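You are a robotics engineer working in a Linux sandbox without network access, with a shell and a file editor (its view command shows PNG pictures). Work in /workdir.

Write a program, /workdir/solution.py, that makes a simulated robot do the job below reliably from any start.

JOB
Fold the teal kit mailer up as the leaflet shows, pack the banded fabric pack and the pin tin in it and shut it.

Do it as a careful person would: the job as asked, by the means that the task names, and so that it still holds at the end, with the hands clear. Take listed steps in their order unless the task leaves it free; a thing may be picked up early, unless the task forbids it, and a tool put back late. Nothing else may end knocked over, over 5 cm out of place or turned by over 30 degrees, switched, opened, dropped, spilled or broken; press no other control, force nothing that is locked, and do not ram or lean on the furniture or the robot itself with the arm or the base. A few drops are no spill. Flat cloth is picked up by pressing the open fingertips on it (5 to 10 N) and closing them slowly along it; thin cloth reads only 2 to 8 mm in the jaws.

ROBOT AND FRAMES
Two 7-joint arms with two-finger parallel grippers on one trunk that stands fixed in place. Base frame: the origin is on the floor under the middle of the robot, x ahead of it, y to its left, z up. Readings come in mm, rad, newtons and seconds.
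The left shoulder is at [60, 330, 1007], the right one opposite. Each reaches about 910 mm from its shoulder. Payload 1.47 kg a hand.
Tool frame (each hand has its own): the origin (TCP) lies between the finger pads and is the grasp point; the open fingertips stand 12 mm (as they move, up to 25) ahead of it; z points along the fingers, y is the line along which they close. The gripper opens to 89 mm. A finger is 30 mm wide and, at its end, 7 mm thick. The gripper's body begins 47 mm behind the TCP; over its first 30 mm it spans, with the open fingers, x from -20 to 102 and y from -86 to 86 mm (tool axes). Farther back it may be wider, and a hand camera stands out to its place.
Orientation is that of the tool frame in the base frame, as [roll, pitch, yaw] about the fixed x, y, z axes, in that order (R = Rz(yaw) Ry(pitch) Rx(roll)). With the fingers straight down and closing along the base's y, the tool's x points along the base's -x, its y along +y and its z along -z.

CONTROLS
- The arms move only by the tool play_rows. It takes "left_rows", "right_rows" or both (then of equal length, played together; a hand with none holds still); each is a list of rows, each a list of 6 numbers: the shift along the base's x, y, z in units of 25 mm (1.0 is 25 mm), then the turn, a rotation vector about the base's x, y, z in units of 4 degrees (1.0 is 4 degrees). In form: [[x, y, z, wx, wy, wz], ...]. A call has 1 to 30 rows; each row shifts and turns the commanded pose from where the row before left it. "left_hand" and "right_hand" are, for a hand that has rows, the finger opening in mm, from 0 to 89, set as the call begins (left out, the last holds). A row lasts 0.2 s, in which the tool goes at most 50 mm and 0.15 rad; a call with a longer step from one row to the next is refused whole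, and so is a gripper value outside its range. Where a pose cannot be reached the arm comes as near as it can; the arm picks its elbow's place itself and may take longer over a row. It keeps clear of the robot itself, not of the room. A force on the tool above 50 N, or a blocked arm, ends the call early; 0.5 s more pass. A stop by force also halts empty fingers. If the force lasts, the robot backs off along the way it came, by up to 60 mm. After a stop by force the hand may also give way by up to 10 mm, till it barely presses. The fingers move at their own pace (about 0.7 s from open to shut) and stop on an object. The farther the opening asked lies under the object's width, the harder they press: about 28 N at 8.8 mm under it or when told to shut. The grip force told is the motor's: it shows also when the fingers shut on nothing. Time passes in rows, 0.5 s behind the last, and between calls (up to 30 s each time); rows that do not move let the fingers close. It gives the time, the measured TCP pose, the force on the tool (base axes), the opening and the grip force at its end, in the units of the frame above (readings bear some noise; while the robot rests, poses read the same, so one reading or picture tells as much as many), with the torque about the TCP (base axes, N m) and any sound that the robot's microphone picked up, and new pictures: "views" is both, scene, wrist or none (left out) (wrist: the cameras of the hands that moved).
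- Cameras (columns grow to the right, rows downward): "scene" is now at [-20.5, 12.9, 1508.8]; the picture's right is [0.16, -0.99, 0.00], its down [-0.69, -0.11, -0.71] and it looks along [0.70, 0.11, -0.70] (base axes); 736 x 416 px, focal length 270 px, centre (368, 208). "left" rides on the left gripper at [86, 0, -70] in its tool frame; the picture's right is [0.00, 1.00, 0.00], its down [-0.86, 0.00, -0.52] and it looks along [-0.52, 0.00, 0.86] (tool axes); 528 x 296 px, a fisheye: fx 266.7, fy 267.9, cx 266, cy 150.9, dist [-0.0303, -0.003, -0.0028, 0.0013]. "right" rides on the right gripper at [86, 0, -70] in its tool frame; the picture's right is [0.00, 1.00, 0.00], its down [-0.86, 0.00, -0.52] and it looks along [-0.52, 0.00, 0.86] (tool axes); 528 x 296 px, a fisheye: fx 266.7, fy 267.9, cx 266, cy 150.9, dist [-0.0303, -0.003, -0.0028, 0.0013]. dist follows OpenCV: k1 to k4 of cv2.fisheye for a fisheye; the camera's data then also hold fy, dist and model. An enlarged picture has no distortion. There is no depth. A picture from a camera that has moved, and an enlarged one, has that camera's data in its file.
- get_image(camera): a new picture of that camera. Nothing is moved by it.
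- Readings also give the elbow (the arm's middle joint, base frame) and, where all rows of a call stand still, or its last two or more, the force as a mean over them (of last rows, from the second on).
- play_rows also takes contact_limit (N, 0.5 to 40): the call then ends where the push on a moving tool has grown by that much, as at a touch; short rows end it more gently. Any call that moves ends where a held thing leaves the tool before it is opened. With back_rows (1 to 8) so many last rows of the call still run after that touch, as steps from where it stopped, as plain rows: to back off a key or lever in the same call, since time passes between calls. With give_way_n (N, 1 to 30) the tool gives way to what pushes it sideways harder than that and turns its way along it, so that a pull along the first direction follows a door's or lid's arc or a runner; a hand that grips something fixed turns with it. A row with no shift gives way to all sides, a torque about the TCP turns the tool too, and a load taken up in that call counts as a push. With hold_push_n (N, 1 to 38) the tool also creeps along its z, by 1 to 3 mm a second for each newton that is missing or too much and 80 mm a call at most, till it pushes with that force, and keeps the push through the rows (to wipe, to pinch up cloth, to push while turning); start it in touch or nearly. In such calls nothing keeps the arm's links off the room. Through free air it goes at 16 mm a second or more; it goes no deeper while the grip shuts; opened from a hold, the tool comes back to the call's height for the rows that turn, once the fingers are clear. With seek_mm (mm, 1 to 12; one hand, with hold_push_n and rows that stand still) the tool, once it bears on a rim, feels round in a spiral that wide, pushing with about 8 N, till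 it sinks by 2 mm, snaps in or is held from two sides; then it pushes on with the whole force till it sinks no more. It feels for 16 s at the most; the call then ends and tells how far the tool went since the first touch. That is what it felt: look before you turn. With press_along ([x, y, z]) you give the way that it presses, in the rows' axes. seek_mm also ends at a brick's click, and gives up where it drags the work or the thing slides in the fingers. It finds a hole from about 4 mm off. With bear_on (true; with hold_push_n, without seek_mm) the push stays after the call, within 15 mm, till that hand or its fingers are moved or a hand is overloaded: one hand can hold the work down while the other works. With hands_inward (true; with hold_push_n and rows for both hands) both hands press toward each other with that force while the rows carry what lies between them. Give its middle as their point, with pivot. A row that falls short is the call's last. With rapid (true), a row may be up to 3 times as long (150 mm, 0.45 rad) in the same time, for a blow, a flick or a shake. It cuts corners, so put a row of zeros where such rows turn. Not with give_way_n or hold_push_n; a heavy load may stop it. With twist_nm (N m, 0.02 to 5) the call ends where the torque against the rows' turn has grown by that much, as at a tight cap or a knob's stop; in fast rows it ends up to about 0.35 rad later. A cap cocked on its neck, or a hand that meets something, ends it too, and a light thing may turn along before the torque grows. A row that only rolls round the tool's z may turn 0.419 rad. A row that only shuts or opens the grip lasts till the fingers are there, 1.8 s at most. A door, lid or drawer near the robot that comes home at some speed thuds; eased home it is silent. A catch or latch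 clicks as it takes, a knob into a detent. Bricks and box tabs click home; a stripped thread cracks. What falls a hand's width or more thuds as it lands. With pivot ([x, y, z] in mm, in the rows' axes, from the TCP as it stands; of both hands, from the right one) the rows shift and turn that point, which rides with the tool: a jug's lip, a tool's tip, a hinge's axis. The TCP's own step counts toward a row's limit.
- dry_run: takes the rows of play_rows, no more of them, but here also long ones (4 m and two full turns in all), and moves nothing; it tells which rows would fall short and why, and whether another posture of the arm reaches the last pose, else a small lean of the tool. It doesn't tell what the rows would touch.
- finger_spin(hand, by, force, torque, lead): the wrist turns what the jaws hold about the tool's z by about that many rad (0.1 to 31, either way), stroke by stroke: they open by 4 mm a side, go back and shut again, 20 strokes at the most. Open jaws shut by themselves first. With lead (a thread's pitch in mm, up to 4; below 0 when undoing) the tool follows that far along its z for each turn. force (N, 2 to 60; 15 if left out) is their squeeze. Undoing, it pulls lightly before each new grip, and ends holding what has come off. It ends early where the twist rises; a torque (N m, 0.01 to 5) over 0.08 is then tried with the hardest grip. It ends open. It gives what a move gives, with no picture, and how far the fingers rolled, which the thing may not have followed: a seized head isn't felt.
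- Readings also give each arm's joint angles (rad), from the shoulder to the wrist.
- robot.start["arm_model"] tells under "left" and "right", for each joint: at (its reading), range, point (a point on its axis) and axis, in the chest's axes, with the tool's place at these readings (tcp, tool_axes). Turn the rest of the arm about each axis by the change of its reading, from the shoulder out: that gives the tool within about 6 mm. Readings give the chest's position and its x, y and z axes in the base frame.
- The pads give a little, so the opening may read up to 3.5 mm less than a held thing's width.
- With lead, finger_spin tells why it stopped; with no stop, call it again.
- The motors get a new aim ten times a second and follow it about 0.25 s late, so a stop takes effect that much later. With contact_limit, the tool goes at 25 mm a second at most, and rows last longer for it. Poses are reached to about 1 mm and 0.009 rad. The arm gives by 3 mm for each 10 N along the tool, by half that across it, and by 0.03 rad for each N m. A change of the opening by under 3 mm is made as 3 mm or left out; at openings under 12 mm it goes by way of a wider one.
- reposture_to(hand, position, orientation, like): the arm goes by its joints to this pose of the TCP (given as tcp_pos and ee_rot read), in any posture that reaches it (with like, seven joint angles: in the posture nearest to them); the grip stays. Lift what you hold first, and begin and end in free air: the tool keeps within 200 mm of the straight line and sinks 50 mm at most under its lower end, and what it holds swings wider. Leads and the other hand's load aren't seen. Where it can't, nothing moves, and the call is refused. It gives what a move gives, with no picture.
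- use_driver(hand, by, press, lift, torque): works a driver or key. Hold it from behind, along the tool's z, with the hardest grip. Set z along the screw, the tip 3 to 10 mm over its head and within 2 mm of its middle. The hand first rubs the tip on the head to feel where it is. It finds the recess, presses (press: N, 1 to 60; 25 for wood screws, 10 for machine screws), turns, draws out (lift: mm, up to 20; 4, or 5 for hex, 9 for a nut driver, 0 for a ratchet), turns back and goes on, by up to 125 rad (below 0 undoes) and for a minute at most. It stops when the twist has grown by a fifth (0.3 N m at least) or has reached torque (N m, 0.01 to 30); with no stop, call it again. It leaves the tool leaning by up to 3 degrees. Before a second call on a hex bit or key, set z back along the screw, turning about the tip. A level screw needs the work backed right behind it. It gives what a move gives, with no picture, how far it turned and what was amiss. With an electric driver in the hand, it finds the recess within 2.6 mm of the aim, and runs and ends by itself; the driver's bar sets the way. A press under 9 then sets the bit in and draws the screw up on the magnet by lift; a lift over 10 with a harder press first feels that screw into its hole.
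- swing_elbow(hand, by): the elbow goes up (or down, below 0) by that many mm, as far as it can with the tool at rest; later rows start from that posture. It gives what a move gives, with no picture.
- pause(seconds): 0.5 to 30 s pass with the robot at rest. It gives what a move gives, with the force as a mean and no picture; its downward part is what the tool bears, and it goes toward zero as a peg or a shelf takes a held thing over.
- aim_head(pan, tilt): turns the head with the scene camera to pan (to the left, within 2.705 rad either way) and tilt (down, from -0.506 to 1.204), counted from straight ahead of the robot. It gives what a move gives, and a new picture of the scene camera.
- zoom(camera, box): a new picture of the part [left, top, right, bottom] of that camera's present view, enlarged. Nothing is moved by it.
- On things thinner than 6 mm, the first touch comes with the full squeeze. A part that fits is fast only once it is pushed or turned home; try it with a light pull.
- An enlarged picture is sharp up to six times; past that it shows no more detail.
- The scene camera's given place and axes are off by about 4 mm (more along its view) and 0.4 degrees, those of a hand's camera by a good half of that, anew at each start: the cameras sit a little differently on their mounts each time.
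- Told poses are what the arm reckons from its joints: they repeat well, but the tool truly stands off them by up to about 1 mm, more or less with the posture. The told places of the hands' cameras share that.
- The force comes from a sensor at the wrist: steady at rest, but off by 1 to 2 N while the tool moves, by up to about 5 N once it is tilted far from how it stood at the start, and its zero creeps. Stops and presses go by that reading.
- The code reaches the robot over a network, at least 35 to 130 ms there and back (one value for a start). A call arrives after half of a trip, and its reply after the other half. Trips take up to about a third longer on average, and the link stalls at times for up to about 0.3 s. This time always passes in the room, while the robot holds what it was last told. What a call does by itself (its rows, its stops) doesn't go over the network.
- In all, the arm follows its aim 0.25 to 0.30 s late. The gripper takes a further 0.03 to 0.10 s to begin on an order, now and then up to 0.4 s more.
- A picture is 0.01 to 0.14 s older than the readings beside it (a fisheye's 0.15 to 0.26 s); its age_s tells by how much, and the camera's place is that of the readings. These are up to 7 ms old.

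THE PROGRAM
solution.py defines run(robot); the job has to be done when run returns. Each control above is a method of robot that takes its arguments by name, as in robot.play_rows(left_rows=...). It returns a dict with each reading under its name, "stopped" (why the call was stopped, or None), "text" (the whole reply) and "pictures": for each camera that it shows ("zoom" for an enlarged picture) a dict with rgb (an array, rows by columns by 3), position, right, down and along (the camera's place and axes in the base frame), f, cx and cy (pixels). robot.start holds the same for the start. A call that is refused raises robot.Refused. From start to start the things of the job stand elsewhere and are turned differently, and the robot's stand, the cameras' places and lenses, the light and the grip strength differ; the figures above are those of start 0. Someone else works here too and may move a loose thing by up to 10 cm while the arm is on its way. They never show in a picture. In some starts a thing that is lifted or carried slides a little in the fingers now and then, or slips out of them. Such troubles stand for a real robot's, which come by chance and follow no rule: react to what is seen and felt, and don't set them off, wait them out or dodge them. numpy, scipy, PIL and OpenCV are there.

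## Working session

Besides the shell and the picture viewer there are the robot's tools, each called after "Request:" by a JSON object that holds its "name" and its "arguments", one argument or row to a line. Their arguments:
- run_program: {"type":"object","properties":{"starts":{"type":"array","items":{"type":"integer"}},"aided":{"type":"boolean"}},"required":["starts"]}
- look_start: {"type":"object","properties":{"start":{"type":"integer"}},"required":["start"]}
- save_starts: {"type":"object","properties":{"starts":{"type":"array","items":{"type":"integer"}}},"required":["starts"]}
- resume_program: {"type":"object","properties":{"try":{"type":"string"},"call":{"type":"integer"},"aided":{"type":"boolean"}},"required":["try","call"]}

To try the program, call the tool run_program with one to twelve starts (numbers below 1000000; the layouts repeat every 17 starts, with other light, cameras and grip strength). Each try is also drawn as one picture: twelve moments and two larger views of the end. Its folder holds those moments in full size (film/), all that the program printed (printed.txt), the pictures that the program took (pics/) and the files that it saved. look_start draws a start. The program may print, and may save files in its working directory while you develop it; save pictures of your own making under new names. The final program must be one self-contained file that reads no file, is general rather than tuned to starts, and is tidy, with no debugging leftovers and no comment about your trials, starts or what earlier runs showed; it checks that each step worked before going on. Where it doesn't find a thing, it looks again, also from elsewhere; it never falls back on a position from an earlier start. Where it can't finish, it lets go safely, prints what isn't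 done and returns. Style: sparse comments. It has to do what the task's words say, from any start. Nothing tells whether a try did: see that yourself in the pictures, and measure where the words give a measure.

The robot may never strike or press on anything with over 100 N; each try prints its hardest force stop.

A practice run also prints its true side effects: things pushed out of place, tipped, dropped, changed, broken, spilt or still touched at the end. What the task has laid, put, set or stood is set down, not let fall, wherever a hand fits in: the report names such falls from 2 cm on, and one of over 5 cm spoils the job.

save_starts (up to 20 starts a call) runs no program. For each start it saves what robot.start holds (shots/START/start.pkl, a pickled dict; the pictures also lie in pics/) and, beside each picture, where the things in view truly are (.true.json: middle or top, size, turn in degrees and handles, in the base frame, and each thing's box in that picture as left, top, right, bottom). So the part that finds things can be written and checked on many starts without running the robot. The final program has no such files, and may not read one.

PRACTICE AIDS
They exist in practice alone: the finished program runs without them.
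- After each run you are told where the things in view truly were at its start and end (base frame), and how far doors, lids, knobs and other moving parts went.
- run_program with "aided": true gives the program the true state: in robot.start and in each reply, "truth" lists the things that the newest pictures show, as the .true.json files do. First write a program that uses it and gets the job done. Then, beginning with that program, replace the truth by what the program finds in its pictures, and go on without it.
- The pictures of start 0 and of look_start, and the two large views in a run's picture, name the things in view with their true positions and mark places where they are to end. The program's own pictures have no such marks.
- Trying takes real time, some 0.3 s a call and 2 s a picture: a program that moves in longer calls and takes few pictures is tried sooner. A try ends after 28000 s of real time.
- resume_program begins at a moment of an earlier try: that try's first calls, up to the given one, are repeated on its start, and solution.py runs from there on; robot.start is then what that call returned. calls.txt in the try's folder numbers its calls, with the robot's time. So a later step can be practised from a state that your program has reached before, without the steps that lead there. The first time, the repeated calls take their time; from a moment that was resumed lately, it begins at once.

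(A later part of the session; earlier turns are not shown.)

Request:
{"name": "run_program", "arguments": {
  "starts": [1000,1001,1002,1003,1004,1005,1006,1007,1008,1009,1010,1011],
  "aided": true
}}

```text
start 1000: the program ran to its end; ended at 1088 s after 493 calls; force stops 0; side effects: none; picture: runs/062_start1000/film.png
truly, at the start (base frame, mm): teal kit mailer middle [645.0, 36.0, 741.0], turned 138.0 degrees; banded fabric pack middle [549.0, 347.0, 749.0], turned 62.0 degrees; teal kit mailer inside top [642.0, 33.0, 743.0], turned 138.0 degrees; pin tin middle [623.0, -282.0, 749.0], turned -79.0 degrees; teal kit mailer right inner wall middle [505.0, 163.0, 741.0], turned to 0.0 degrees (shut 90.0, open 0.0); teal kit mailer right wall top middle [530.0, 140.0, 741.0], turned to 0.0 degrees (shut 90.0, open 0.0); teal kit mailer right outer wall middle [556.0, 116.0, 741.0], turned to -0.0 degrees (shut 90.0, open 0.0); teal kit mailer right back ear middle [505.0, 46.0, 741.0], turned to 0.0 degrees (shut 90.0, open 0.0); teal kit mailer right front ear middle [622.0, 174.0, 741.0], turned to -0.0 degrees (shut 90.0, open 0.0); teal kit mailer right lid wing middle [453.0, -26.0, 741.0], turned to 0.0 degrees (shut 90.0, open 0.0); teal kit mailer back wall middle [585.0, -29.0, 741.0], turned to -0.0 degrees (shut 90.0, open 0.0); teal kit mailer front wall middle [704.0, 101.0, 741.0], turned to 0.0 degrees (shut 90.0, open 0.0); teal kit mailer lid middle [527.0, -93.0, 741.0], turned to -0.0 degrees (shut 90.0, open 0.0)
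truly, at the end (base frame, mm): teal kit mailer middle [489.0, 0.0, 741.0], turned -92.0 degrees; banded fabric pack middle [493.0, 31.0, 752.0], turned 0.0 degrees; teal kit mailer inside top [493.0, 0.0, 743.0], turned -92.0 degrees; pin tin middle [488.0, -36.0, 752.0], turned -2.0 degrees; teal kit mailer right wall top middle [486.0, -85.0, 804.0], turned to 93.0 degrees (shut 90.0, open 0.0); teal kit mailer left wall top middle [491.0, 86.0, 804.0], turned to 92.5 degrees (shut 90.0, open 0.0); teal kit mailer left front ear middle [460.0, 87.0, 772.0], turned to 89.5 degrees (shut 90.0, open 0.0); teal kit mailer right front ear middle [454.0, -84.0, 772.0], turned to 89.5 degrees (shut 90.0, open 0.0); teal kit mailer right outer wall middle [486.0, -88.0, 773.0], turned to 89.6 degrees (shut 90.0, open 0.0); teal kit mailer left outer wall middle [492.0, 89.0, 773.0], turned to 89.6 degrees (shut 90.0, open 0.0); teal kit mailer right inner wall middle [486.0, -81.0, 773.0], turned to 86.4 degrees (shut 90.0, open 0.0); teal kit mailer left inner wall middle [491.0, 82.0, 773.0], turned to 86.9 degrees (shut 90.0, open 0.0); teal kit mailer right lid wing middle [486.0, -73.0, 780.0], turned to 98.1 degrees (shut 90.0, open 0.0); teal kit mailer left lid wing middle [492.0, 74.0, 781.0], turned to 98.6 degrees (shut 90.0, open 0.0); teal kit mailer right back ear middle [517.0, -86.0, 771.0], turned to 89.5 degrees (shut 90.0, open 0.0); teal kit mailer left back ear middle [522.0, 84.0, 771.0], turned to 89.5 degrees (shut 90.0, open 0.0)
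truly, parts that move: teal kit mailer right inner wall turns from 90 (shut) to 0 (open) degrees: 0 at the start, 0 to 110.9 on the way, 86.4 at the end; teal kit mailer right wall top turns from 90 (shut) to 0 (open) degrees: 0 at the start, -0.6 to 99.6 on the way, 93 at the end; teal kit mailer right outer wall turns from 90 (shut) to 0 (open) degrees: -0 at the start, -0.1 to 90.4 on the way, 89.6 at the end; teal kit mailer right back ear turns from 90 (shut) to 0 (open) degrees: 0 at the start, -39.4 to 158.8 on the way, 89.5 at the end; teal kit mailer right front ear turns from 90 (shut) to 0 (open) degrees: -0 at the start, -6.1 to 159.3 on the way, 89.5 at the end; teal kit mailer right lid wing turns from 90 (shut) to 0 (open) degrees: 0 at the start, 0 to 164.9 on the way, 98.1 at the end; teal kit mailer back wall turns from 90 (shut) to 0 (open) degrees: -0 at the start, -0.1 to 150.6 on the way, 91.1 at the end; teal kit mailer front wall turns from 90 (shut) to 0 (open) degrees: 0 at the start, 0 to 137.8 on the way, 89.3 at the end
The mailer is folded, packed and shut.

start 1001: the program ran to its end; ended at 1005 s after 483 calls; force stops 0; side effects: none; picture: runs/062_start1001/film.png
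truly, at the start (base frame, mm): teal kit mailer middle [598.0, -109.0, 741.0], turned -28.0 degrees; banded fabric pack middle [574.0, 272.0, 749.0], turned 92.0 degrees; teal kit mailer inside top [599.0, -105.0, 743.0], turned -28.0 degrees; pin tin middle [645.0, -364.0, 749.0], turned -65.0 degrees; teal kit mailer left back ear middle [541.0, 19.0, 741.0], turned to 0.0 degrees (shut 90.0, open 0.0); teal kit mailer left inner wall middle [430.0, -20.0, 741.0], turned to 0.0 degrees (shut 90.0, open 0.0); teal kit mailer left lid wing middle [591.0, 92.0, 741.0], turned to 0.0 degrees (shut 90.0, open 0.0); teal kit mailer left wall top middle [461.0, -36.0, 741.0], turned to 0.0 degrees (shut 90.0, open 0.0); teal kit mailer left outer wall middle [491.0, -53.0, 741.0], turned to -0.0 degrees (shut 90.0, open 0.0); teal kit mailer lid middle [679.0, 45.0, 741.0], turned to -0.0 degrees (shut 90.0, open 0.0); teal kit mailer back wall middle [639.0, -31.0, 741.0], turned to -0.0 degrees (shut 90.0, open 0.0); teal kit mailer left front ear middle [460.0, -134.0, 741.0], turned to -0.0 degrees (shut 90.0, open 0.0); teal kit mailer tuck flap middle [718.0, 118.0, 741.0], turned to -0.0 degrees (shut 90.0, open 0.0); teal kit mailer front wall middle [556.0, -186.0, 741.0], turned to 0.0 degrees (shut 90.0, open 0.0); teal kit mailer right lid wing middle [768.0, -1.0, 741.0], turned to 0.0 degrees (shut 90.0, open 0.0); teal kit mailer right back ear middle [735.0, -84.0, 741.0], turned to 0.0 degrees (shut 90.0, open 0.0)
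truly, at the end (base frame, mm): teal kit mailer middle [491.0, 2.0, 741.0], turned -92.0 degrees; banded fabric pack middle [495.0, 33.0, 752.0], turned 0.0 degrees; teal kit mailer inside top [495.0, 2.0, 743.0], turned -92.0 degrees; pin tin middle [492.0, -35.0, 752.0], turned -2.0 degrees; teal kit mailer left wall top middle [494.0, 88.0, 804.0], turned to 91.5 degrees (shut 90.0, open 0.0); teal kit mailer right wall top middle [488.0, -83.0, 804.0], turned to 93.0 degrees (shut 90.0, open 0.0); teal kit mailer left front ear middle [462.0, 89.0, 772.0], turned to 89.5 degrees (shut 90.0, open 0.0); teal kit mailer right front ear middle [456.0, -81.0, 772.0], turned to 89.5 degrees (shut 90.0, open 0.0); teal kit mailer left outer wall middle [494.0, 91.0, 773.0], turned to 89.6 degrees (shut 90.0, open 0.0); teal kit mailer right outer wall middle [488.0, -86.0, 773.0], turned to 89.6 degrees (shut 90.0, open 0.0); teal kit mailer left inner wall middle [494.0, 84.0, 773.0], turned to 87.8 degrees (shut 90.0, open 0.0); teal kit mailer left lid wing middle [494.0, 76.0, 781.0], turned to 98.0 degrees (shut 90.0, open 0.0); teal kit mailer right inner wall middle [488.0, -79.0, 773.0], turned to 86.4 degrees (shut 90.0, open 0.0); teal kit mailer right lid wing middle [489.0, -72.0, 781.0], turned to 96.7 degrees (shut 90.0, open 0.0); teal kit mailer left back ear middle [525.0, 86.0, 771.0], turned to 89.5 degrees (shut 90.0, open 0.0); teal kit mailer lid middle [491.0, 2.0, 804.0], turned to 89.8 degrees (shut 90.0, open 0.0)
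truly, parts that move: teal kit mailer left back ear turns from 90 (shut) to 0 (open) degrees: 0 at the start, -40.9 to 155.7 on the way, 89.5 at the end; teal kit mailer left inner wall turns from 90 (shut) to 0 (open) degrees: 0 at the start, -0.1 to 110.5 on the way, 87.8 at the end; teal kit mailer left lid wing turns from 90 (shut) to 0 (open) degrees: 0 at the start, 0 to 164.7 on the way, 98 at the end; teal kit mailer left wall top turns from 90 (shut) to 0 (open) degrees: 0 at the start, -0.1 to 98 on the way, 91.5 at the end; teal kit mailer left outer wall turns from 90 (shut) to 0 (open) degrees: -0 at the start, -0 to 90.5 on the way, 89.6 at the end; teal kit mailer lid turns from 90 (shut) to 0 (open) degrees: -0 at the start, -1.6 to 89.8 on the way, 89.8 at the end; teal kit mailer back wall turns from 90 (shut) to 0 (open) degrees: -0 at the start, -0.1 to 150.9 on the way, 91 at the end; teal kit mailer left front ear turns from 90 (shut) to 0 (open) degrees: -0 at the start, -7.6 to 160.3 on the way, 89.5 at the end
Trouble: stopped in row 5 (right hand): the force on the tool changed by as much as was asked; the commanded pose now lies on the row's line, as far along as the tool got
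The mailer is folded, packed and shut.

start 1002: the program ran to its end; ended at 1000 s after 485 calls; force stops 1, the hardest at 50 N; side effects: none; picture: runs/062_start1002/film.png
truly, at the start (base frame, mm): teal kit mailer middle [563.0, 11.0, 741.0], turned -129.0 degrees; banded fabric pack middle [569.0, 301.0, 749.0], turned 21.0 degrees; teal kit mailer inside top [566.0, 9.0, 743.0], turned -129.0 degrees; pin tin middle [640.0, -354.0, 749.0], turned -118.0 degrees; teal kit mailer right inner wall middle [442.0, -135.0, 741.0], turned to 0.0 degrees (shut 90.0, open 0.0); teal kit mailer right wall top middle [464.0, -109.0, 741.0], turned to 0.0 degrees (shut 90.0, open 0.0); teal kit mailer front wall middle [495.0, 67.0, 741.0], turned to 0.0 degrees (shut 90.0, open 0.0); teal kit mailer left front ear middle [565.0, 151.0, 741.0], turned to -0.0 degrees (shut 90.0, open 0.0); teal kit mailer right outer wall middle [486.0, -82.0, 741.0], turned to -0.0 degrees (shut 90.0, open 0.0); teal kit mailer right back ear middle [560.0, -129.0, 741.0], turned to 0.0 degrees (shut 90.0, open 0.0); teal kit mailer right front ear middle [426.0, -19.0, 741.0], turned to -0.0 degrees (shut 90.0, open 0.0); teal kit mailer left outer wall middle [639.0, 104.0, 741.0], turned to -0.0 degrees (shut 90.0, open 0.0); teal kit mailer right lid wing middle [634.0, -177.0, 741.0], turned to 0.0 degrees (shut 90.0, open 0.0); teal kit mailer left wall top middle [661.0, 131.0, 741.0], turned to 0.0 degrees (shut 90.0, open 0.0); teal kit mailer left inner wall middle [683.0, 157.0, 741.0], turned to 0.0 degrees (shut 90.0, open 0.0); teal kit mailer back wall middle [631.0, -45.0, 741.0], turned to -0.0 degrees (shut 90.0, open 0.0)
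truly, at the end (base frame, mm): teal kit mailer middle [490.0, 2.0, 741.0], turned -90.0 degrees; banded fabric pack middle [495.0, 32.0, 752.0], turned 0.0 degrees; teal kit mailer inside top [494.0, 2.0, 743.0], turned -90.0 degrees; pin tin middle [490.0, -35.0, 752.0], turned 0.0 degrees; teal kit mailer left wall top middle [491.0, 87.0, 804.0], turned to 92.2 degrees (shut 90.0, open 0.0); teal kit mailer right wall top middle [490.0, -84.0, 804.0], turned to 92.9 degrees (shut 90.0, open 0.0); teal kit mailer left front ear middle [459.0, 87.0, 772.0], turned to 89.5 degrees (shut 90.0, open 0.0); teal kit mailer right front ear middle [458.0, -83.0, 772.0], turned to 89.5 degrees (shut 90.0, open 0.0); teal kit mailer left outer wall middle [491.0, 90.0, 773.0], turned to 89.6 degrees (shut 90.0, open 0.0); teal kit mailer right outer wall middle [490.0, -87.0, 773.0], turned to 89.6 degrees (shut 90.0, open 0.0); teal kit mailer left inner wall middle [491.0, 83.0, 773.0], turned to 87.1 degrees (shut 90.0, open 0.0); teal kit mailer right inner wall middle [490.0, -80.0, 773.0], turned to 86.5 degrees (shut 90.0, open 0.0); teal kit mailer left lid wing middle [492.0, 75.0, 780.0], turned to 99.7 degrees (shut 90.0, open 0.0); teal kit mailer right lid wing middle [491.0, -73.0, 780.0], turned to 96.7 degrees (shut 90.0, open 0.0); teal kit mailer left back ear middle [522.0, 87.0, 771.0], turned to 89.5 degrees (shut 90.0, open 0.0); teal kit mailer right back ear middle [521.0, -84.0, 771.0], turned to 89.5 degrees (shut 90.0, open 0.0)
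truly, parts that move: teal kit mailer right inner wall turns from 90 (shut) to 0 (open) degrees: 0 at the start, 0 to 110.1 on the way, 86.5 at the end; teal kit mailer right wall top turns from 90 (shut) to 0 (open) degrees: 0 at the start, -0.6 to 99.6 on the way, 92.9 at the end; teal kit mailer front wall turns from 90 (shut) to 0 (open) degrees: 0 at the start, 0 to 139 on the way, 89.2 at the end; teal kit mailer left front ear turns from 90 (shut) to 0 (open) degrees: -0 at the start, -8.6 to 159.6 on the way, 89.5 at the end; teal kit mailer right outer wall turns from 90 (shut) to 0 (open) degrees: -0 at the start, -0.1 to 90.4 on the way, 89.6 at the end; teal kit mailer right back ear turns from 90 (shut) to 0 (open) degrees: 0 at the start, -41.6 to 159.1 on the way, 89.5 at the end; teal kit mailer right front ear turns from 90 (shut) to 0 (open) degrees: -0 at the start, -8.6 to 159.6 on the way, 89.5 at the end; teal kit mailer left outer wall turns from 90 (shut) to 0 (open) degrees: -0 at the start, -0 to 90.4 on the way, 89.6 at the end
Trouble: the fabric pack is not in the fingers
Trouble: stopped in row 5 (left hand): the force on the tool passed its limit at 50 N (the readings are from after the stop); the commanded pose is now the measured one
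The mailer is folded, packed and shut.

start 1003: the program ran to its end; ended at 929 s after 445 calls; force stops 0; side effects: none; picture: runs/062_start1003/film.png
truly, at the start (base frame, mm): teal kit mailer middle [599.0, 100.0, 741.0], turned -86.0 degrees; banded fabric pack middle [642.0, 407.0, 749.0], turned -108.0 degrees; teal kit mailer inside top [603.0, 101.0, 743.0], turned -86.0 degrees; pin tin middle [687.0, -250.0, 749.0], turned -109.0 degrees; teal kit mailer right front ear middle [520.0, -15.0, 741.0], turned to -0.0 degrees (shut 90.0, open 0.0); teal kit mailer right inner wall middle [612.0, -88.0, 741.0], turned to 0.0 degrees (shut 90.0, open 0.0); teal kit mailer right wall top middle [609.0, -54.0, 741.0], turned to 0.0 degrees (shut 90.0, open 0.0); teal kit mailer right outer wall middle [607.0, -19.0, 741.0], turned to -0.0 degrees (shut 90.0, open 0.0); teal kit mailer front wall middle [511.0, 95.0, 741.0], turned to 0.0 degrees (shut 90.0, open 0.0); teal kit mailer right back ear middle [693.0, -3.0, 741.0], turned to 0.0 degrees (shut 90.0, open 0.0); teal kit mailer left front ear middle [505.0, 204.0, 741.0], turned to -0.0 degrees (shut 90.0, open 0.0); teal kit mailer back wall middle [687.0, 106.0, 741.0], turned to -0.0 degrees (shut 90.0, open 0.0)
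truly, at the end (base frame, mm): teal kit mailer middle [514.0, -4.0, 741.0], turned -92.0 degrees; banded fabric pack middle [519.0, 27.0, 752.0], turned 179.0 degrees; teal kit mailer inside top [518.0, -4.0, 743.0], turned -92.0 degrees; pin tin middle [515.0, -40.0, 752.0], turned -2.0 degrees; teal kit mailer right wall top middle [511.0, -89.0, 804.0], turned to 93.1 degrees (shut 90.0, open 0.0); teal kit mailer left wall top middle [517.0, 81.0, 804.0], turned to 92.0 degrees (shut 90.0, open 0.0); teal kit mailer right front ear middle [480.0, -88.0, 772.0], turned to 89.5 degrees (shut 90.0, open 0.0); teal kit mailer left front ear middle [485.0, 82.0, 772.0], turned to 89.5 degrees (shut 90.0, open 0.0); teal kit mailer right outer wall middle [511.0, -92.0, 773.0], turned to 89.6 degrees (shut 90.0, open 0.0); teal kit mailer right inner wall middle [512.0, -85.0, 773.0], turned to 86.3 degrees (shut 90.0, open 0.0); teal kit mailer left outer wall middle [517.0, 85.0, 773.0], turned to 89.6 degrees (shut 90.0, open 0.0); teal kit mailer right lid wing middle [512.0, -78.0, 781.0], turned to 98.1 degrees (shut 90.0, open 0.0); teal kit mailer left inner wall middle [517.0, 77.0, 773.0], turned to 87.4 degrees (shut 90.0, open 0.0); teal kit mailer left lid wing middle [517.0, 70.0, 781.0], turned to 97.2 degrees (shut 90.0, open 0.0); teal kit mailer right back ear middle [542.0, -90.0, 771.0], turned to 89.5 degrees (shut 90.0, open 0.0); teal kit mailer left back ear middle [548.0, 80.0, 771.0], turned to 89.5 degrees (shut 90.0, open 0.0)
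truly, parts that move: teal kit mailer right front ear turns from 90 (shut) to 0 (open) degrees: -0 at the start, -8.7 to 161 on the way, 89.5 at the end; teal kit mailer right inner wall turns from 90 (shut) to 0 (open) degrees: 0 at the start, 0 to 108.5 on the way, 86.3 at the end; teal kit mailer right wall top turns from 90 (shut) to 0 (open) degrees: 0 at the start, -0.7 to 99.6 on the way, 93.1 at the end; teal kit mailer right outer wall turns from 90 (shut) to 0 (open) degrees: -0 at the start, -0 to 90.5 on the way, 89.6 at the end; teal kit mailer front wall turns from 90 (shut) to 0 (open) degrees: 0 at the start, 0 to 139.1 on the way, 89.2 at the end; teal kit mailer right back ear turns from 90 (shut) to 0 (open) degrees: 0 at the start, -41 to 160 on the way, 89.5 at the end; teal kit mailer left front ear turns from 90 (shut) to 0 (open) degrees: -0 at the start, -8.7 to 160.5 on the way, 89.5 at the end; teal kit mailer back wall turns from 90 (shut) to 0 (open) degrees: -0 at the start, -0.1 to 151.1 on the way, 91.1 at the end
The mailer is folded, packed and shut.

start 1004: the program ran to its end; ended at 952 s after 445 calls; force stops 0; side effects: none; picture: runs/062_start1004/film.png
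truly, at the start (base frame, mm): teal kit mailer middle [586.0, -32.0, 741.0], turned -64.0 degrees; banded fabric pack middle [571.0, 357.0, 749.0], turned 70.0 degrees; teal kit mailer inside top [589.0, -30.0, 743.0], turned -64.0 degrees; pin tin middle [608.0, -316.0, 749.0], turned -93.0 degrees; teal kit mailer right inner wall middle [669.0, -202.0, 741.0], turned to 0.0 degrees (shut 90.0, open 0.0); teal kit mailer right front ear middle [556.0, -169.0, 741.0], turned to -0.0 degrees (shut 90.0, open 0.0); teal kit mailer right wall top middle [654.0, -171.0, 741.0], turned to 0.0 degrees (shut 90.0, open 0.0); teal kit mailer right outer wall middle [638.0, -140.0, 741.0], turned to -0.0 degrees (shut 90.0, open 0.0); teal kit mailer left inner wall middle [503.0, 138.0, 741.0], turned to 0.0 degrees (shut 90.0, open 0.0); teal kit mailer left wall top middle [518.0, 107.0, 741.0], turned to 0.0 degrees (shut 90.0, open 0.0); teal kit mailer right back ear middle [712.0, -93.0, 741.0], turned to 0.0 degrees (shut 90.0, open 0.0); teal kit mailer front wall middle [507.0, -70.0, 741.0], turned to 0.0 degrees (shut 90.0, open 0.0); teal kit mailer left outer wall middle [533.0, 76.0, 741.0], turned to -0.0 degrees (shut 90.0, open 0.0); teal kit mailer left front ear middle [460.0, 29.0, 741.0], turned to -0.0 degrees (shut 90.0, open 0.0); teal kit mailer left back ear middle [615.0, 105.0, 741.0], turned to 0.0 degrees (shut 90.0, open 0.0); teal kit mailer back wall middle [665.0, 7.0, 741.0], turned to -0.0 degrees (shut 90.0, open 0.0)
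truly, at the end (base frame, mm): teal kit mailer middle [486.0, 0.0, 741.0], turned -90.0 degrees; banded fabric pack middle [491.0, 32.0, 752.0], turned 0.0 degrees; teal kit mailer inside top [490.0, 0.0, 743.0], turned -90.0 degrees; pin tin middle [487.0, -35.0, 752.0], turned 1.0 degrees; teal kit mailer left wall top middle [486.0, 86.0, 804.0], turned to 92.0 degrees (shut 90.0, open 0.0); teal kit mailer right wall top middle [487.0, -85.0, 804.0], turned to 92.8 degrees (shut 90.0, open 0.0); teal kit mailer left front ear middle [454.0, 85.0, 772.0], turned to 89.5 degrees (shut 90.0, open 0.0); teal kit mailer right front ear middle [455.0, -85.0, 772.0], turned to 89.5 degrees (shut 90.0, open 0.0); teal kit mailer left outer wall middle [486.0, 89.0, 773.0], turned to 89.6 degrees (shut 90.0, open 0.0); teal kit mailer right outer wall middle [487.0, -88.0, 773.0], turned to 89.6 degrees (shut 90.0, open 0.0); teal kit mailer left inner wall middle [486.0, 82.0, 773.0], turned to 87.3 degrees (shut 90.0, open 0.0); teal kit mailer right inner wall middle [487.0, -81.0, 773.0], turned to 86.6 degrees (shut 90.0, open 0.0); teal kit mailer left lid wing middle [486.0, 74.0, 781.0], turned to 98.4 degrees (shut 90.0, open 0.0); teal kit mailer right lid wing middle [487.0, -74.0, 781.0], turned to 97.3 degrees (shut 90.0, open 0.0); teal kit mailer left back ear middle [517.0, 86.0, 771.0], turned to 89.5 degrees (shut 90.0, open 0.0); teal kit mailer right back ear middle [518.0, -85.0, 771.0], turned to 89.5 degrees (shut 90.0, open 0.0)
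truly, parts that move: teal kit mailer right inner wall turns from 90 (shut) to 0 (open) degrees: 0 at the start, 0 to 107.2 on the way, 86.6 at the end; teal kit mailer right front ear turns from 90 (shut) to 0 (open) degrees: -0 at the start, -4.9 to 160.3 on the way, 89.5 at the end; teal kit mailer right wall top turns from 90 (shut) to 0 (open) degrees: 0 at the start, -0.6 to 99.6 on the way, 92.8 at the end; teal kit mailer right outer wall turns from 90 (shut) to 0 (open) degrees: -0 at the start, -0.1 to 90.5 on the way, 89.6 at the end; teal kit mailer left inner wall turns from 90 (shut) to 0 (open) degrees: 0 at the start, 0 to 107.5 on the way, 87.3 at the end; teal kit mailer left wall top turns from 90 (shut) to 0 (open) degrees: 0 at the start, 0 to 98.8 on the way, 92 at the end; teal kit mailer right back ear turns from 90 (shut) to 0 (open) degrees: 0 at the start, -39.8 to 157.3 on the way, 89.5 at the end; teal kit mailer front wall turns from 90 (shut) to 0 (open) degrees: 0 at the start, 0 to 137.2 on the way, 89.2 at the end
The mailer is folded, packed and shut.

start 1005: the program ran to its end; ended at 969 s after 464 calls; force stops 0; side effects: none; picture: runs/062_start1005/film.png
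truly, at the start (base frame, mm): teal kit mailer middle [534.0, -6.0, 741.0], turned -121.0 degrees; banded fabric pack middle [571.0, 269.0, 749.0], turned -20.0 degrees; teal kit mailer inside top [538.0, -8.0, 743.0], turned -121.0 degrees; pin tin middle [629.0, -307.0, 749.0], turned -73.0 degrees; teal kit mailer right inner wall middle [437.0, -168.0, 741.0], turned to 0.0 degrees (shut 90.0, open 0.0); teal kit mailer right wall top middle [455.0, -139.0, 741.0], turned to 0.0 degrees (shut 90.0, open 0.0); teal kit mailer right outer wall middle [472.0, -109.0, 741.0], turned to -0.0 degrees (shut 90.0, open 0.0); teal kit mailer right back ear middle [552.0, -145.0, 741.0], turned to 0.0 degrees (shut 90.0, open 0.0); teal kit mailer right front ear middle [403.0, -56.0, 741.0], turned to -0.0 degrees (shut 90.0, open 0.0); teal kit mailer right lid wing middle [633.0, -182.0, 741.0], turned to 0.0 degrees (shut 90.0, open 0.0); teal kit mailer back wall middle [610.0, -51.0, 741.0], turned to -0.0 degrees (shut 90.0, open 0.0); teal kit mailer left front ear middle [516.0, 133.0, 741.0], turned to -0.0 degrees (shut 90.0, open 0.0); teal kit mailer front wall middle [459.0, 39.0, 741.0], turned to 0.0 degrees (shut 90.0, open 0.0); teal kit mailer lid middle [684.0, -96.0, 741.0], turned to -0.0 degrees (shut 90.0, open 0.0); teal kit mailer left outer wall middle [596.0, 97.0, 741.0], turned to -0.0 degrees (shut 90.0, open 0.0); teal kit mailer left wall top middle [614.0, 127.0, 741.0], turned to 0.0 degrees (shut 90.0, open 0.0)
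truly, at the end (base frame, mm): teal kit mailer middle [488.0, 3.0, 741.0], turned -92.0 degrees; banded fabric pack middle [492.0, 32.0, 752.0], turned 180.0 degrees; teal kit mailer inside top [492.0, 2.0, 743.0], turned -92.0 degrees; pin tin middle [487.0, -35.0, 752.0], turned -2.0 degrees; teal kit mailer left wall top middle [491.0, 88.0, 804.0], turned to 92.3 degrees (shut 90.0, open 0.0); teal kit mailer right wall top middle [485.0, -83.0, 804.0], turned to 92.9 degrees (shut 90.0, open 0.0); teal kit mailer left front ear middle [459.0, 89.0, 772.0], turned to 89.5 degrees (shut 90.0, open 0.0); teal kit mailer right front ear middle [453.0, -81.0, 772.0], turned to 89.5 degrees (shut 90.0, open 0.0); teal kit mailer left outer wall middle [491.0, 91.0, 773.0], turned to 89.6 degrees (shut 90.0, open 0.0); teal kit mailer right outer wall middle [485.0, -86.0, 773.0], turned to 89.6 degrees (shut 90.0, open 0.0); teal kit mailer left inner wall middle [491.0, 84.0, 773.0], turned to 87.1 degrees (shut 90.0, open 0.0); teal kit mailer left lid wing middle [491.0, 77.0, 780.0], turned to 97.0 degrees (shut 90.0, open 0.0); teal kit mailer right inner wall middle [485.0, -79.0, 773.0], turned to 86.4 degrees (shut 90.0, open 0.0); teal kit mailer right lid wing middle [486.0, -72.0, 780.0], turned to 97.0 degrees (shut 90.0, open 0.0); teal kit mailer right back ear middle [516.0, -84.0, 771.0], turned to 89.5 degrees (shut 90.0, open 0.0); teal kit mailer left back ear middle [522.0, 86.0, 771.0], turned to 89.5 degrees (shut 90.0, open 0.0)
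truly, parts that move: teal kit mailer right inner wall turns from 90 (shut) to 0 (open) degrees: 0 at the start, 0 to 109.6 on the way, 86.4 at the end; teal kit mailer right wall top turns from 90 (shut) to 0 (open) degrees: 0 at the start, -0.7 to 99.6 on the way, 92.9 at the end; teal kit mailer right outer wall turns from 90 (shut) to 0 (open) degrees: -0 at the start, -0.5 to 90.4 on the way, 89.6 at the end; teal kit mailer right back ear turns from 90 (shut) to 0 (open) degrees: 0 at the start, -40.6 to 157.6 on the way, 89.5 at the end; teal kit mailer right front ear turns from 90 (shut) to 0 (open) degrees: -0 at the start, -4.4 to 160.7 on the way, 89.5 at the end; teal kit mailer right lid wing turns from 90 (shut) to 0 (open) degrees: 0 at the start, 0 to 163.1 on the way, 97 at the end; teal kit mailer back wall turns from 90 (shut) to 0 (open) degrees: -0 at the start, -0.1 to 150.9 on the way, 91 at the end; teal kit mailer left front ear turns from 90 (shut) to 0 (open) degrees: -0 at the start, -4.4 to 160.1 on the way, 89.5 at the end
Trouble: the fabric pack is not in the fingers
The mailer is folded, packed and shut.

start 1006: the program ran to its end; ended at 1002 s after 469 calls; force stops 1, the hardest at 50 N; side effects: none; picture: runs/062_start1006/film.png
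truly, at the start (base frame, mm): teal kit mailer middle [577.0, 17.0, 741.0], turned -139.0 degrees; banded fabric pack middle [586.0, 312.0, 749.0], turned -56.0 degrees; teal kit mailer inside top [579.0, 14.0, 743.0], turned -139.0 degrees; pin tin middle [617.0, -327.0, 749.0], turned -86.0 degrees; teal kit mailer right inner wall middle [433.0, -106.0, 741.0], turned to 0.0 degrees (shut 90.0, open 0.0); teal kit mailer right wall top middle [459.0, -84.0, 741.0], turned to 0.0 degrees (shut 90.0, open 0.0); teal kit mailer right outer wall middle [486.0, -61.0, 741.0], turned to -0.0 degrees (shut 90.0, open 0.0); teal kit mailer right back ear middle [550.0, -121.0, 741.0], turned to 0.0 degrees (shut 90.0, open 0.0); teal kit mailer right front ear middle [437.0, 11.0, 741.0], turned to -0.0 degrees (shut 90.0, open 0.0); teal kit mailer front wall middle [520.0, 83.0, 741.0], turned to 0.0 degrees (shut 90.0, open 0.0); teal kit mailer left front ear middle [604.0, 154.0, 741.0], turned to -0.0 degrees (shut 90.0, open 0.0); teal kit mailer right lid wing middle [614.0, -181.0, 741.0], turned to 0.0 degrees (shut 90.0, open 0.0); teal kit mailer back wall middle [634.0, -50.0, 741.0], turned to -0.0 degrees (shut 90.0, open 0.0); teal kit mailer left outer wall middle [668.0, 95.0, 741.0], turned to -0.0 degrees (shut 90.0, open 0.0); teal kit mailer lid middle [690.0, -116.0, 741.0], turned to -0.0 degrees (shut 90.0, open 0.0); teal kit mailer left wall top middle [694.0, 118.0, 741.0], turned to 0.0 degrees (shut 90.0, open 0.0)
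truly, at the end (base frame, mm): teal kit mailer middle [487.0, 1.0, 741.0], turned -89.0 degrees; banded fabric pack middle [490.0, 32.0, 752.0], turned -179.0 degrees; teal kit mailer inside top [491.0, 1.0, 743.0], turned -89.0 degrees; pin tin middle [489.0, -35.0, 752.0], turned 1.0 degrees; teal kit mailer left wall top middle [486.0, 86.0, 804.0], turned to 92.0 degrees (shut 90.0, open 0.0); teal kit mailer right wall top middle [489.0, -84.0, 804.0], turned to 92.9 degrees (shut 90.0, open 0.0); teal kit mailer left front ear middle [454.0, 85.0, 772.0], turned to 89.5 degrees (shut 90.0, open 0.0); teal kit mailer right front ear middle [457.0, -85.0, 772.0], turned to 89.5 degrees (shut 90.0, open 0.0); teal kit mailer left outer wall middle [486.0, 89.0, 773.0], turned to 89.6 degrees (shut 90.0, open 0.0); teal kit mailer right outer wall middle [489.0, -88.0, 773.0], turned to 89.6 degrees (shut 90.0, open 0.0); teal kit mailer left inner wall middle [486.0, 82.0, 773.0], turned to 87.3 degrees (shut 90.0, open 0.0); teal kit mailer left lid wing middle [486.0, 74.0, 780.0], turned to 98.3 degrees (shut 90.0, open 0.0); teal kit mailer right inner wall middle [489.0, -81.0, 773.0], turned to 86.4 degrees (shut 90.0, open 0.0); teal kit mailer right lid wing middle [489.0, -73.0, 780.0], turned to 98.1 degrees (shut 90.0, open 0.0); teal kit mailer left back ear middle [517.0, 86.0, 771.0], turned to 89.5 degrees (shut 90.0, open 0.0); teal kit mailer right back ear middle [519.0, -84.0, 771.0], turned to 89.5 degrees (shut 90.0, open 0.0)
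truly, parts that move: teal kit mailer right inner wall turns from 90 (shut) to 0 (open) degrees: 0 at the start, 0 to 110.3 on the way, 86.4 at the end; teal kit mailer right wall top turns from 90 (shut) to 0 (open) degrees: 0 at the start, -0.6 to 99.5 on the way, 92.9 at the end; teal kit mailer right outer wall turns from 90 (shut) to 0 (open) degrees: -0 at the start, -0.2 to 90.5 on the way, 89.6 at the end; teal kit mailer right back ear turns from 90 (shut) to 0 (open) degrees: 0 at the start, -40.6 to 158.4 on the way, 89.5 at the end; teal kit mailer right front ear turns from 90 (shut) to 0 (open) degrees: -0 at the start, -6.5 to 159.4 on the way, 89.5 at the end; teal kit mailer front wall turns from 90 (shut) to 0 (open) degrees: 0 at the start, 0 to 138 on the way, 89.2 at the end; teal kit mailer left front ear turns from 90 (shut) to 0 (open) degrees: -0 at the start, -6.5 to 160.9 on the way, 89.5 at the end; teal kit mailer right lid wing turns from 90 (shut) to 0 (open) degrees: 0 at the start, 0 to 164.8 on the way, 98.1 at the end
The mailer is folded, packed and shut.

start 1007: the program ran to its end; ended at 1017 s after 475 calls; force stops 0; side effects: none; picture: runs/062_start1007/film.png
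truly, at the start (base frame, mm): teal kit mailer middle [630.0, -135.0, 741.0], turned 17.0 degrees; banded fabric pack middle [552.0, 222.0, 749.0], turned -69.0 degrees; teal kit mailer inside top [628.0, -132.0, 743.0], turned 17.0 degrees; pin tin middle [632.0, -372.0, 749.0], turned -121.0 degrees; teal kit mailer left lid wing middle [483.0, 3.0, 741.0], turned to 0.0 degrees (shut 90.0, open 0.0); teal kit mailer left inner wall middle [448.0, -190.0, 741.0], turned to 0.0 degrees (shut 90.0, open 0.0); teal kit mailer left wall top middle [481.0, -180.0, 741.0], turned to 0.0 degrees (shut 90.0, open 0.0); teal kit mailer left outer wall middle [515.0, -170.0, 741.0], turned to -0.0 degrees (shut 90.0, open 0.0); teal kit mailer left back ear middle [499.0, -84.0, 741.0], turned to 0.0 degrees (shut 90.0, open 0.0); teal kit mailer left front ear middle [549.0, -250.0, 741.0], turned to -0.0 degrees (shut 90.0, open 0.0); teal kit mailer tuck flap middle [555.0, 111.0, 741.0], turned to -0.0 degrees (shut 90.0, open 0.0); teal kit mailer lid middle [579.0, 32.0, 741.0], turned to -0.0 degrees (shut 90.0, open 0.0); teal kit mailer back wall middle [604.0, -51.0, 741.0], turned to -0.0 degrees (shut 90.0, open 0.0); teal kit mailer front wall middle [655.0, -219.0, 741.0], turned to 0.0 degrees (shut 90.0, open 0.0); teal kit mailer right lid wing middle [675.0, 61.0, 741.0], turned to 0.0 degrees (shut 90.0, open 0.0)
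truly, at the end (base frame, mm): teal kit mailer middle [487.0, 1.0, 741.0], turned -91.0 degrees; banded fabric pack middle [490.0, 31.0, 752.0], turned -180.0 degrees; teal kit mailer inside top [491.0, 1.0, 743.0], turned -91.0 degrees; pin tin middle [487.0, -36.0, 752.0], turned -1.0 degrees; teal kit mailer left wall top middle [489.0, 86.0, 804.0], turned to 92.5 degrees (shut 90.0, open 0.0); teal kit mailer right wall top middle [485.0, -84.0, 804.0], turned to 93.0 degrees (shut 90.0, open 0.0); teal kit mailer left front ear middle [457.0, 87.0, 772.0], turned to 89.5 degrees (shut 90.0, open 0.0); teal kit mailer left outer wall middle [489.0, 90.0, 773.0], turned to 89.6 degrees (shut 90.0, open 0.0); teal kit mailer right outer wall middle [485.0, -87.0, 773.0], turned to 89.6 degrees (shut 90.0, open 0.0); teal kit mailer left inner wall middle [489.0, 83.0, 773.0], turned to 86.9 degrees (shut 90.0, open 0.0); teal kit mailer left lid wing middle [489.0, 75.0, 780.0], turned to 98.1 degrees (shut 90.0, open 0.0); teal kit mailer right inner wall middle [485.0, -80.0, 773.0], turned to 86.3 degrees (shut 90.0, open 0.0); teal kit mailer right lid wing middle [486.0, -73.0, 780.0], turned to 98.2 degrees (shut 90.0, open 0.0); teal kit mailer left back ear middle [520.0, 86.0, 771.0], turned to 89.5 degrees (shut 90.0, open 0.0); teal kit mailer right back ear middle [516.0, -85.0, 771.0], turned to 89.5 degrees (shut 90.0, open 0.0); red napkin middle [745.0, 374.0, 762.0], its own corners [[656.0, 460.0, 759.0], [655.0, 293.0, 744.0], [824.0, 294.0, 771.0], [820.0, 459.0, 779.0]], 42% lying open
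truly, parts that move: teal kit mailer left lid wing turns from 90 (shut) to 0 (open) degrees: 0 at the start, 0 to 165 on the way, 98.1 at the end; teal kit mailer left inner wall turns from 90 (shut) to 0 (open) degrees: 0 at the start, 0 to 106.9 on the way, 86.9 at the end; teal kit mailer left wall top turns from 90 (shut) to 0 (open) degrees: 0 at the start, 0 to 99 on the way, 92.5 at the end; teal kit mailer left outer wall turns from 90 (shut) to 0 (open) degrees: -0 at the start, -0.1 to 90.4 on the way, 89.6 at the end; teal kit mailer left back ear turns from 90 (shut) to 0 (open) degrees: 0 at the start, -41.1 to 158.4 on the way, 89.5 at the end; teal kit mailer left front ear turns from 90 (shut) to 0 (open) degrees: -0 at the start, -3.1 to 160.3 on the way, 89.5 at the end; teal kit mailer tuck flap turns from 90 (shut) to 0 (open) degrees: -0 at the start, -1 to 113.9 on the way, 89.3 at the end; teal kit mailer lid turns from 90 (shut) to 0 (open) degrees: -0 at the start, -1.5 to 90.3 on the way, 90.3 at the end
The mailer is folded, packed and shut.

start 1008: the program ran to its end; ended at 986 s after 463 calls; force stops 2, the hardest at 50 N; side effects: none; picture: runs/062_start1008/film.png
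truly, at the start (base frame, mm): teal kit mailer middle [589.0, -87.0, 741.0], turned -25.0 degrees; banded fabric pack middle [559.0, 241.0, 749.0], turned -134.0 degrees; teal kit mailer inside top [591.0, -83.0, 743.0], turned -25.0 degrees; pin tin middle [611.0, -330.0, 749.0], turned -91.0 degrees; teal kit mailer left back ear middle [525.0, 37.0, 741.0], turned to 0.0 degrees (shut 90.0, open 0.0); teal kit mailer left lid wing middle [571.0, 114.0, 741.0], turned to 0.0 degrees (shut 90.0, open 0.0); teal kit mailer left wall top middle [448.0, -23.0, 741.0], turned to 0.0 degrees (shut 90.0, open 0.0); teal kit mailer left inner wall middle [417.0, -8.0, 741.0], turned to 0.0 degrees (shut 90.0, open 0.0); teal kit mailer left outer wall middle [480.0, -37.0, 741.0], turned to -0.0 degrees (shut 90.0, open 0.0); teal kit mailer back wall middle [626.0, -7.0, 741.0], turned to -0.0 degrees (shut 90.0, open 0.0); teal kit mailer lid middle [662.0, 72.0, 741.0], turned to -0.0 degrees (shut 90.0, open 0.0); teal kit mailer left front ear middle [453.0, -120.0, 741.0], turned to -0.0 degrees (shut 90.0, open 0.0); teal kit mailer tuck flap middle [696.0, 147.0, 741.0], turned to -0.0 degrees (shut 90.0, open 0.0); teal kit mailer front wall middle [553.0, -167.0, 741.0], turned to 0.0 degrees (shut 90.0, open 0.0); teal kit mailer right lid wing middle [753.0, 30.0, 741.0], turned to 0.0 degrees (shut 90.0, open 0.0); teal kit mailer right back ear middle [725.0, -54.0, 741.0], turned to 0.0 degrees (shut 90.0, open 0.0)
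truly, at the end (base frame, mm): teal kit mailer middle [486.0, 0.0, 741.0], turned -90.0 degrees; banded fabric pack middle [489.0, 31.0, 752.0], turned 180.0 degrees; teal kit mailer inside top [490.0, 0.0, 743.0], turned -90.0 degrees; pin tin middle [488.0, -37.0, 752.0], turned -1.0 degrees; teal kit mailer left wall top middle [486.0, 85.0, 804.0], turned to 92.1 degrees (shut 90.0, open 0.0); teal kit mailer right wall top middle [485.0, -85.0, 804.0], turned to 93.0 degrees (shut 90.0, open 0.0); teal kit mailer left front ear middle [454.0, 85.0, 772.0], turned to 89.5 degrees (shut 90.0, open 0.0); teal kit mailer right front ear middle [454.0, -85.0, 772.0], turned to 89.5 degrees (shut 90.0, open 0.0); teal kit mailer left outer wall middle [486.0, 89.0, 773.0], turned to 89.6 degrees (shut 90.0, open 0.0); teal kit mailer right outer wall middle [485.0, -88.0, 773.0], turned to 89.6 degrees (shut 90.0, open 0.0); teal kit mailer left inner wall middle [486.0, 82.0, 773.0], turned to 87.3 degrees (shut 90.0, open 0.0); teal kit mailer right inner wall middle [485.0, -81.0, 773.0], turned to 86.4 degrees (shut 90.0, open 0.0); teal kit mailer left lid wing middle [486.0, 74.0, 780.0], turned to 97.4 degrees (shut 90.0, open 0.0); teal kit mailer right lid wing middle [486.0, -73.0, 780.0], turned to 98.0 degrees (shut 90.0, open 0.0); teal kit mailer left back ear middle [516.0, 85.0, 771.0], turned to 89.5 degrees (shut 90.0, open 0.0); teal kit mailer right back ear middle [516.0, -85.0, 771.0], turned to 89.5 degrees (shut 90.0, open 0.0)
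truly, parts that move: teal kit mailer left back ear turns from 90 (shut) to 0 (open) degrees: 0 at the start, -39.8 to 159.6 on the way, 89.5 at the end; teal kit mailer left lid wing turns from 90 (shut) to 0 (open) degrees: 0 at the start, -0.3 to 163.8 on the way, 97.4 at the end; teal kit mailer left wall top turns from 90 (shut) to 0 (open) degrees: 0 at the start, -0.1 to 98.8 on the way, 92.1 at the end; teal kit mailer left inner wall turns from 90 (shut) to 0 (open) degrees: 0 at the start, -0.1 to 107.4 on the way, 87.3 at the end; teal kit mailer left outer wall turns from 90 (shut) to 0 (open) degrees: -0 at the start, -0 to 90.4 on the way, 89.6 at the end; teal kit mailer back wall turns from 90 (shut) to 0 (open) degrees: -0 at the start, -0.2 to 150.7 on the way, 91.1 at the end; teal kit mailer lid turns from 90 (shut) to 0 (open) degrees: -0 at the start, -1.6 to 90.1 on the way, 90.1 at the end; teal kit mailer left front ear turns from 90 (shut) to 0 (open) degrees: -0 at the start, -8.9 to 159.7 on the way, 89.5 at the end
The mailer is folded, packed and shut.

start 1009: the program ran to its end; ended at 979 s after 463 calls; force stops 0; side effects: none; picture: runs/062_start1009/film.png
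truly, at the start (base frame, mm): teal kit mailer middle [565.0, 63.0, 741.0], turned -11.0 degrees; banded fabric pack middle [563.0, 440.0, 749.0], turned 153.0 degrees; teal kit mailer inside top [566.0, 67.0, 743.0], turned -11.0 degrees; pin tin middle [619.0, -188.0, 749.0], turned -76.0 degrees; teal kit mailer front wall middle [548.0, -23.0, 741.0], turned to 0.0 degrees (shut 90.0, open 0.0); teal kit mailer left front ear middle [441.0, -1.0, 741.0], turned to -0.0 degrees (shut 90.0, open 0.0); teal kit mailer left outer wall middle [447.0, 86.0, 741.0], turned to -0.0 degrees (shut 90.0, open 0.0); teal kit mailer right front ear middle [656.0, -43.0, 741.0], turned to -0.0 degrees (shut 90.0, open 0.0); teal kit mailer left wall top middle [413.0, 93.0, 741.0], turned to -0.0 degrees (shut 90.0, open 0.0); teal kit mailer left inner wall middle [379.0, 99.0, 741.0], turned to -0.0 degrees (shut 90.0, open 0.0); teal kit mailer right outer wall middle [683.0, 40.0, 741.0], turned to -0.0 degrees (shut 90.0, open 0.0); teal kit mailer back wall middle [582.0, 150.0, 741.0], turned to -0.0 degrees (shut 90.0, open 0.0); teal kit mailer left back ear middle [474.0, 169.0, 741.0], turned to 0.0 degrees (shut 90.0, open 0.0); teal kit mailer right wall top middle [717.0, 33.0, 741.0], turned to 0.0 degrees (shut 90.0, open 0.0); teal kit mailer right inner wall middle [751.0, 27.0, 741.0], turned to 0.0 degrees (shut 90.0, open 0.0); teal kit mailer right back ear middle [690.0, 127.0, 741.0], turned to 0.0 degrees (shut 90.0, open 0.0)
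truly, at the end (base frame, mm): teal kit mailer middle [478.0, 0.0, 741.0], turned -91.0 degrees; banded fabric pack middle [483.0, 30.0, 752.0], turned 0.0 degrees; teal kit mailer inside top [482.0, 0.0, 743.0], turned -91.0 degrees; pin tin middle [477.0, -39.0, 752.0], turned -1.0 degrees; teal kit mailer right wall top middle [477.0, -86.0, 804.0], turned to 92.7 degrees (shut 90.0, open 0.0); teal kit mailer left wall top middle [479.0, 85.0, 804.0], turned to 92.2 degrees (shut 90.0, open 0.0); teal kit mailer left front ear middle [447.0, 85.0, 772.0], turned to 89.5 degrees (shut 90.0, open 0.0); teal kit mailer right front ear middle [445.0, -85.0, 772.0], turned to 89.5 degrees (shut 90.0, open 0.0); teal kit mailer right outer wall middle [477.0, -89.0, 773.0], turned to 89.6 degrees (shut 90.0, open 0.0); teal kit mailer left outer wall middle [479.0, 88.0, 773.0], turned to 89.6 degrees (shut 90.0, open 0.0); teal kit mailer right inner wall middle [477.0, -82.0, 773.0], turned to 86.6 degrees (shut 90.0, open 0.0); teal kit mailer left inner wall middle [479.0, 81.0, 773.0], turned to 87.2 degrees (shut 90.0, open 0.0); teal kit mailer right lid wing middle [477.0, -73.0, 781.0], turned to 100.2 degrees (shut 90.0, open 0.0); teal kit mailer left lid wing middle [479.0, 73.0, 781.0], turned to 99.3 degrees (shut 90.0, open 0.0); teal kit mailer right back ear middle [508.0, -86.0, 771.0], turned to 89.5 degrees (shut 90.0, open 0.0); teal kit mailer left back ear middle [510.0, 84.0, 771.0], turned to 89.5 degrees (shut 90.0, open 0.0)
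truly, parts that move: teal kit mailer front wall turns from 90 (shut) to 0 (open) degrees: 0 at the start, 0 to 136.5 on the way, 89.2 at the end; teal kit mailer left front ear turns from 90 (shut) to 0 (open) degrees: -0 at the start, -3.8 to 156.9 on the way, 89.5 at the end; teal kit mailer left outer wall turns from 90 (shut) to 0 (open) degrees: -0 at the start, -0 to 90.4 on the way, 89.6 at the end; teal kit mailer right front ear turns from 90 (shut) to 0 (open) degrees: -0 at the start, -3.8 to 155 on the way, 89.5 at the end; teal kit mailer left wall top turns from 90 (shut) to 0 (open) degrees: -0 at the start, -0 to 98.6 on the way, 92.2 at the end; teal kit mailer left inner wall turns from 90 (shut) to 0 (open) degrees: -0 at the start, -0 to 109.6 on the way, 87.2 at the end; teal kit mailer right outer wall turns from 90 (shut) to 0 (open) degrees: -0 at the start, -0.6 to 90.5 on the way, 89.6 at the end; teal kit mailer back wall turns from 90 (shut) to 0 (open) degrees: -0 at the start, -0.2 to 150.9 on the way, 91.1 at the end
The mailer is folded, packed and shut.

start 1010: the program ran to its end; ended at 951 s after 459 calls; force stops 0; side effects: none; picture: runs/062_start1010/film.png
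truly, at the start (base frame, mm): teal kit mailer middle [516.0, 34.0, 741.0], turned -117.0 degrees; banded fabric pack middle [550.0, 393.0, 749.0], turned -160.0 degrees; teal kit mailer inside top [520.0, 32.0, 743.0], turned -117.0 degrees; pin tin middle [610.0, -235.0, 749.0], turned -65.0 degrees; teal kit mailer right wall top middle [447.0, -104.0, 741.0], turned to 0.0 degrees (shut 90.0, open 0.0); teal kit mailer right inner wall middle [431.0, -135.0, 741.0], turned to 0.0 degrees (shut 90.0, open 0.0); teal kit mailer right outer wall middle [462.0, -73.0, 741.0], turned to -0.0 degrees (shut 90.0, open 0.0); teal kit mailer right back ear middle [544.0, -103.0, 741.0], turned to 0.0 degrees (shut 90.0, open 0.0); teal kit mailer left front ear middle [488.0, 171.0, 741.0], turned to -0.0 degrees (shut 90.0, open 0.0); teal kit mailer right front ear middle [389.0, -25.0, 741.0], turned to -0.0 degrees (shut 90.0, open 0.0); teal kit mailer front wall middle [438.0, 74.0, 741.0], turned to 0.0 degrees (shut 90.0, open 0.0); teal kit mailer right lid wing middle [627.0, -134.0, 741.0], turned to 0.0 degrees (shut 90.0, open 0.0); teal kit mailer back wall middle [595.0, -5.0, 741.0], turned to -0.0 degrees (shut 90.0, open 0.0); teal kit mailer left outer wall middle [570.0, 141.0, 741.0], turned to -0.0 degrees (shut 90.0, open 0.0); teal kit mailer left wall top middle [586.0, 172.0, 741.0], turned to 0.0 degrees (shut 90.0, open 0.0); teal kit mailer left inner wall middle [601.0, 203.0, 741.0], turned to 0.0 degrees (shut 90.0, open 0.0)
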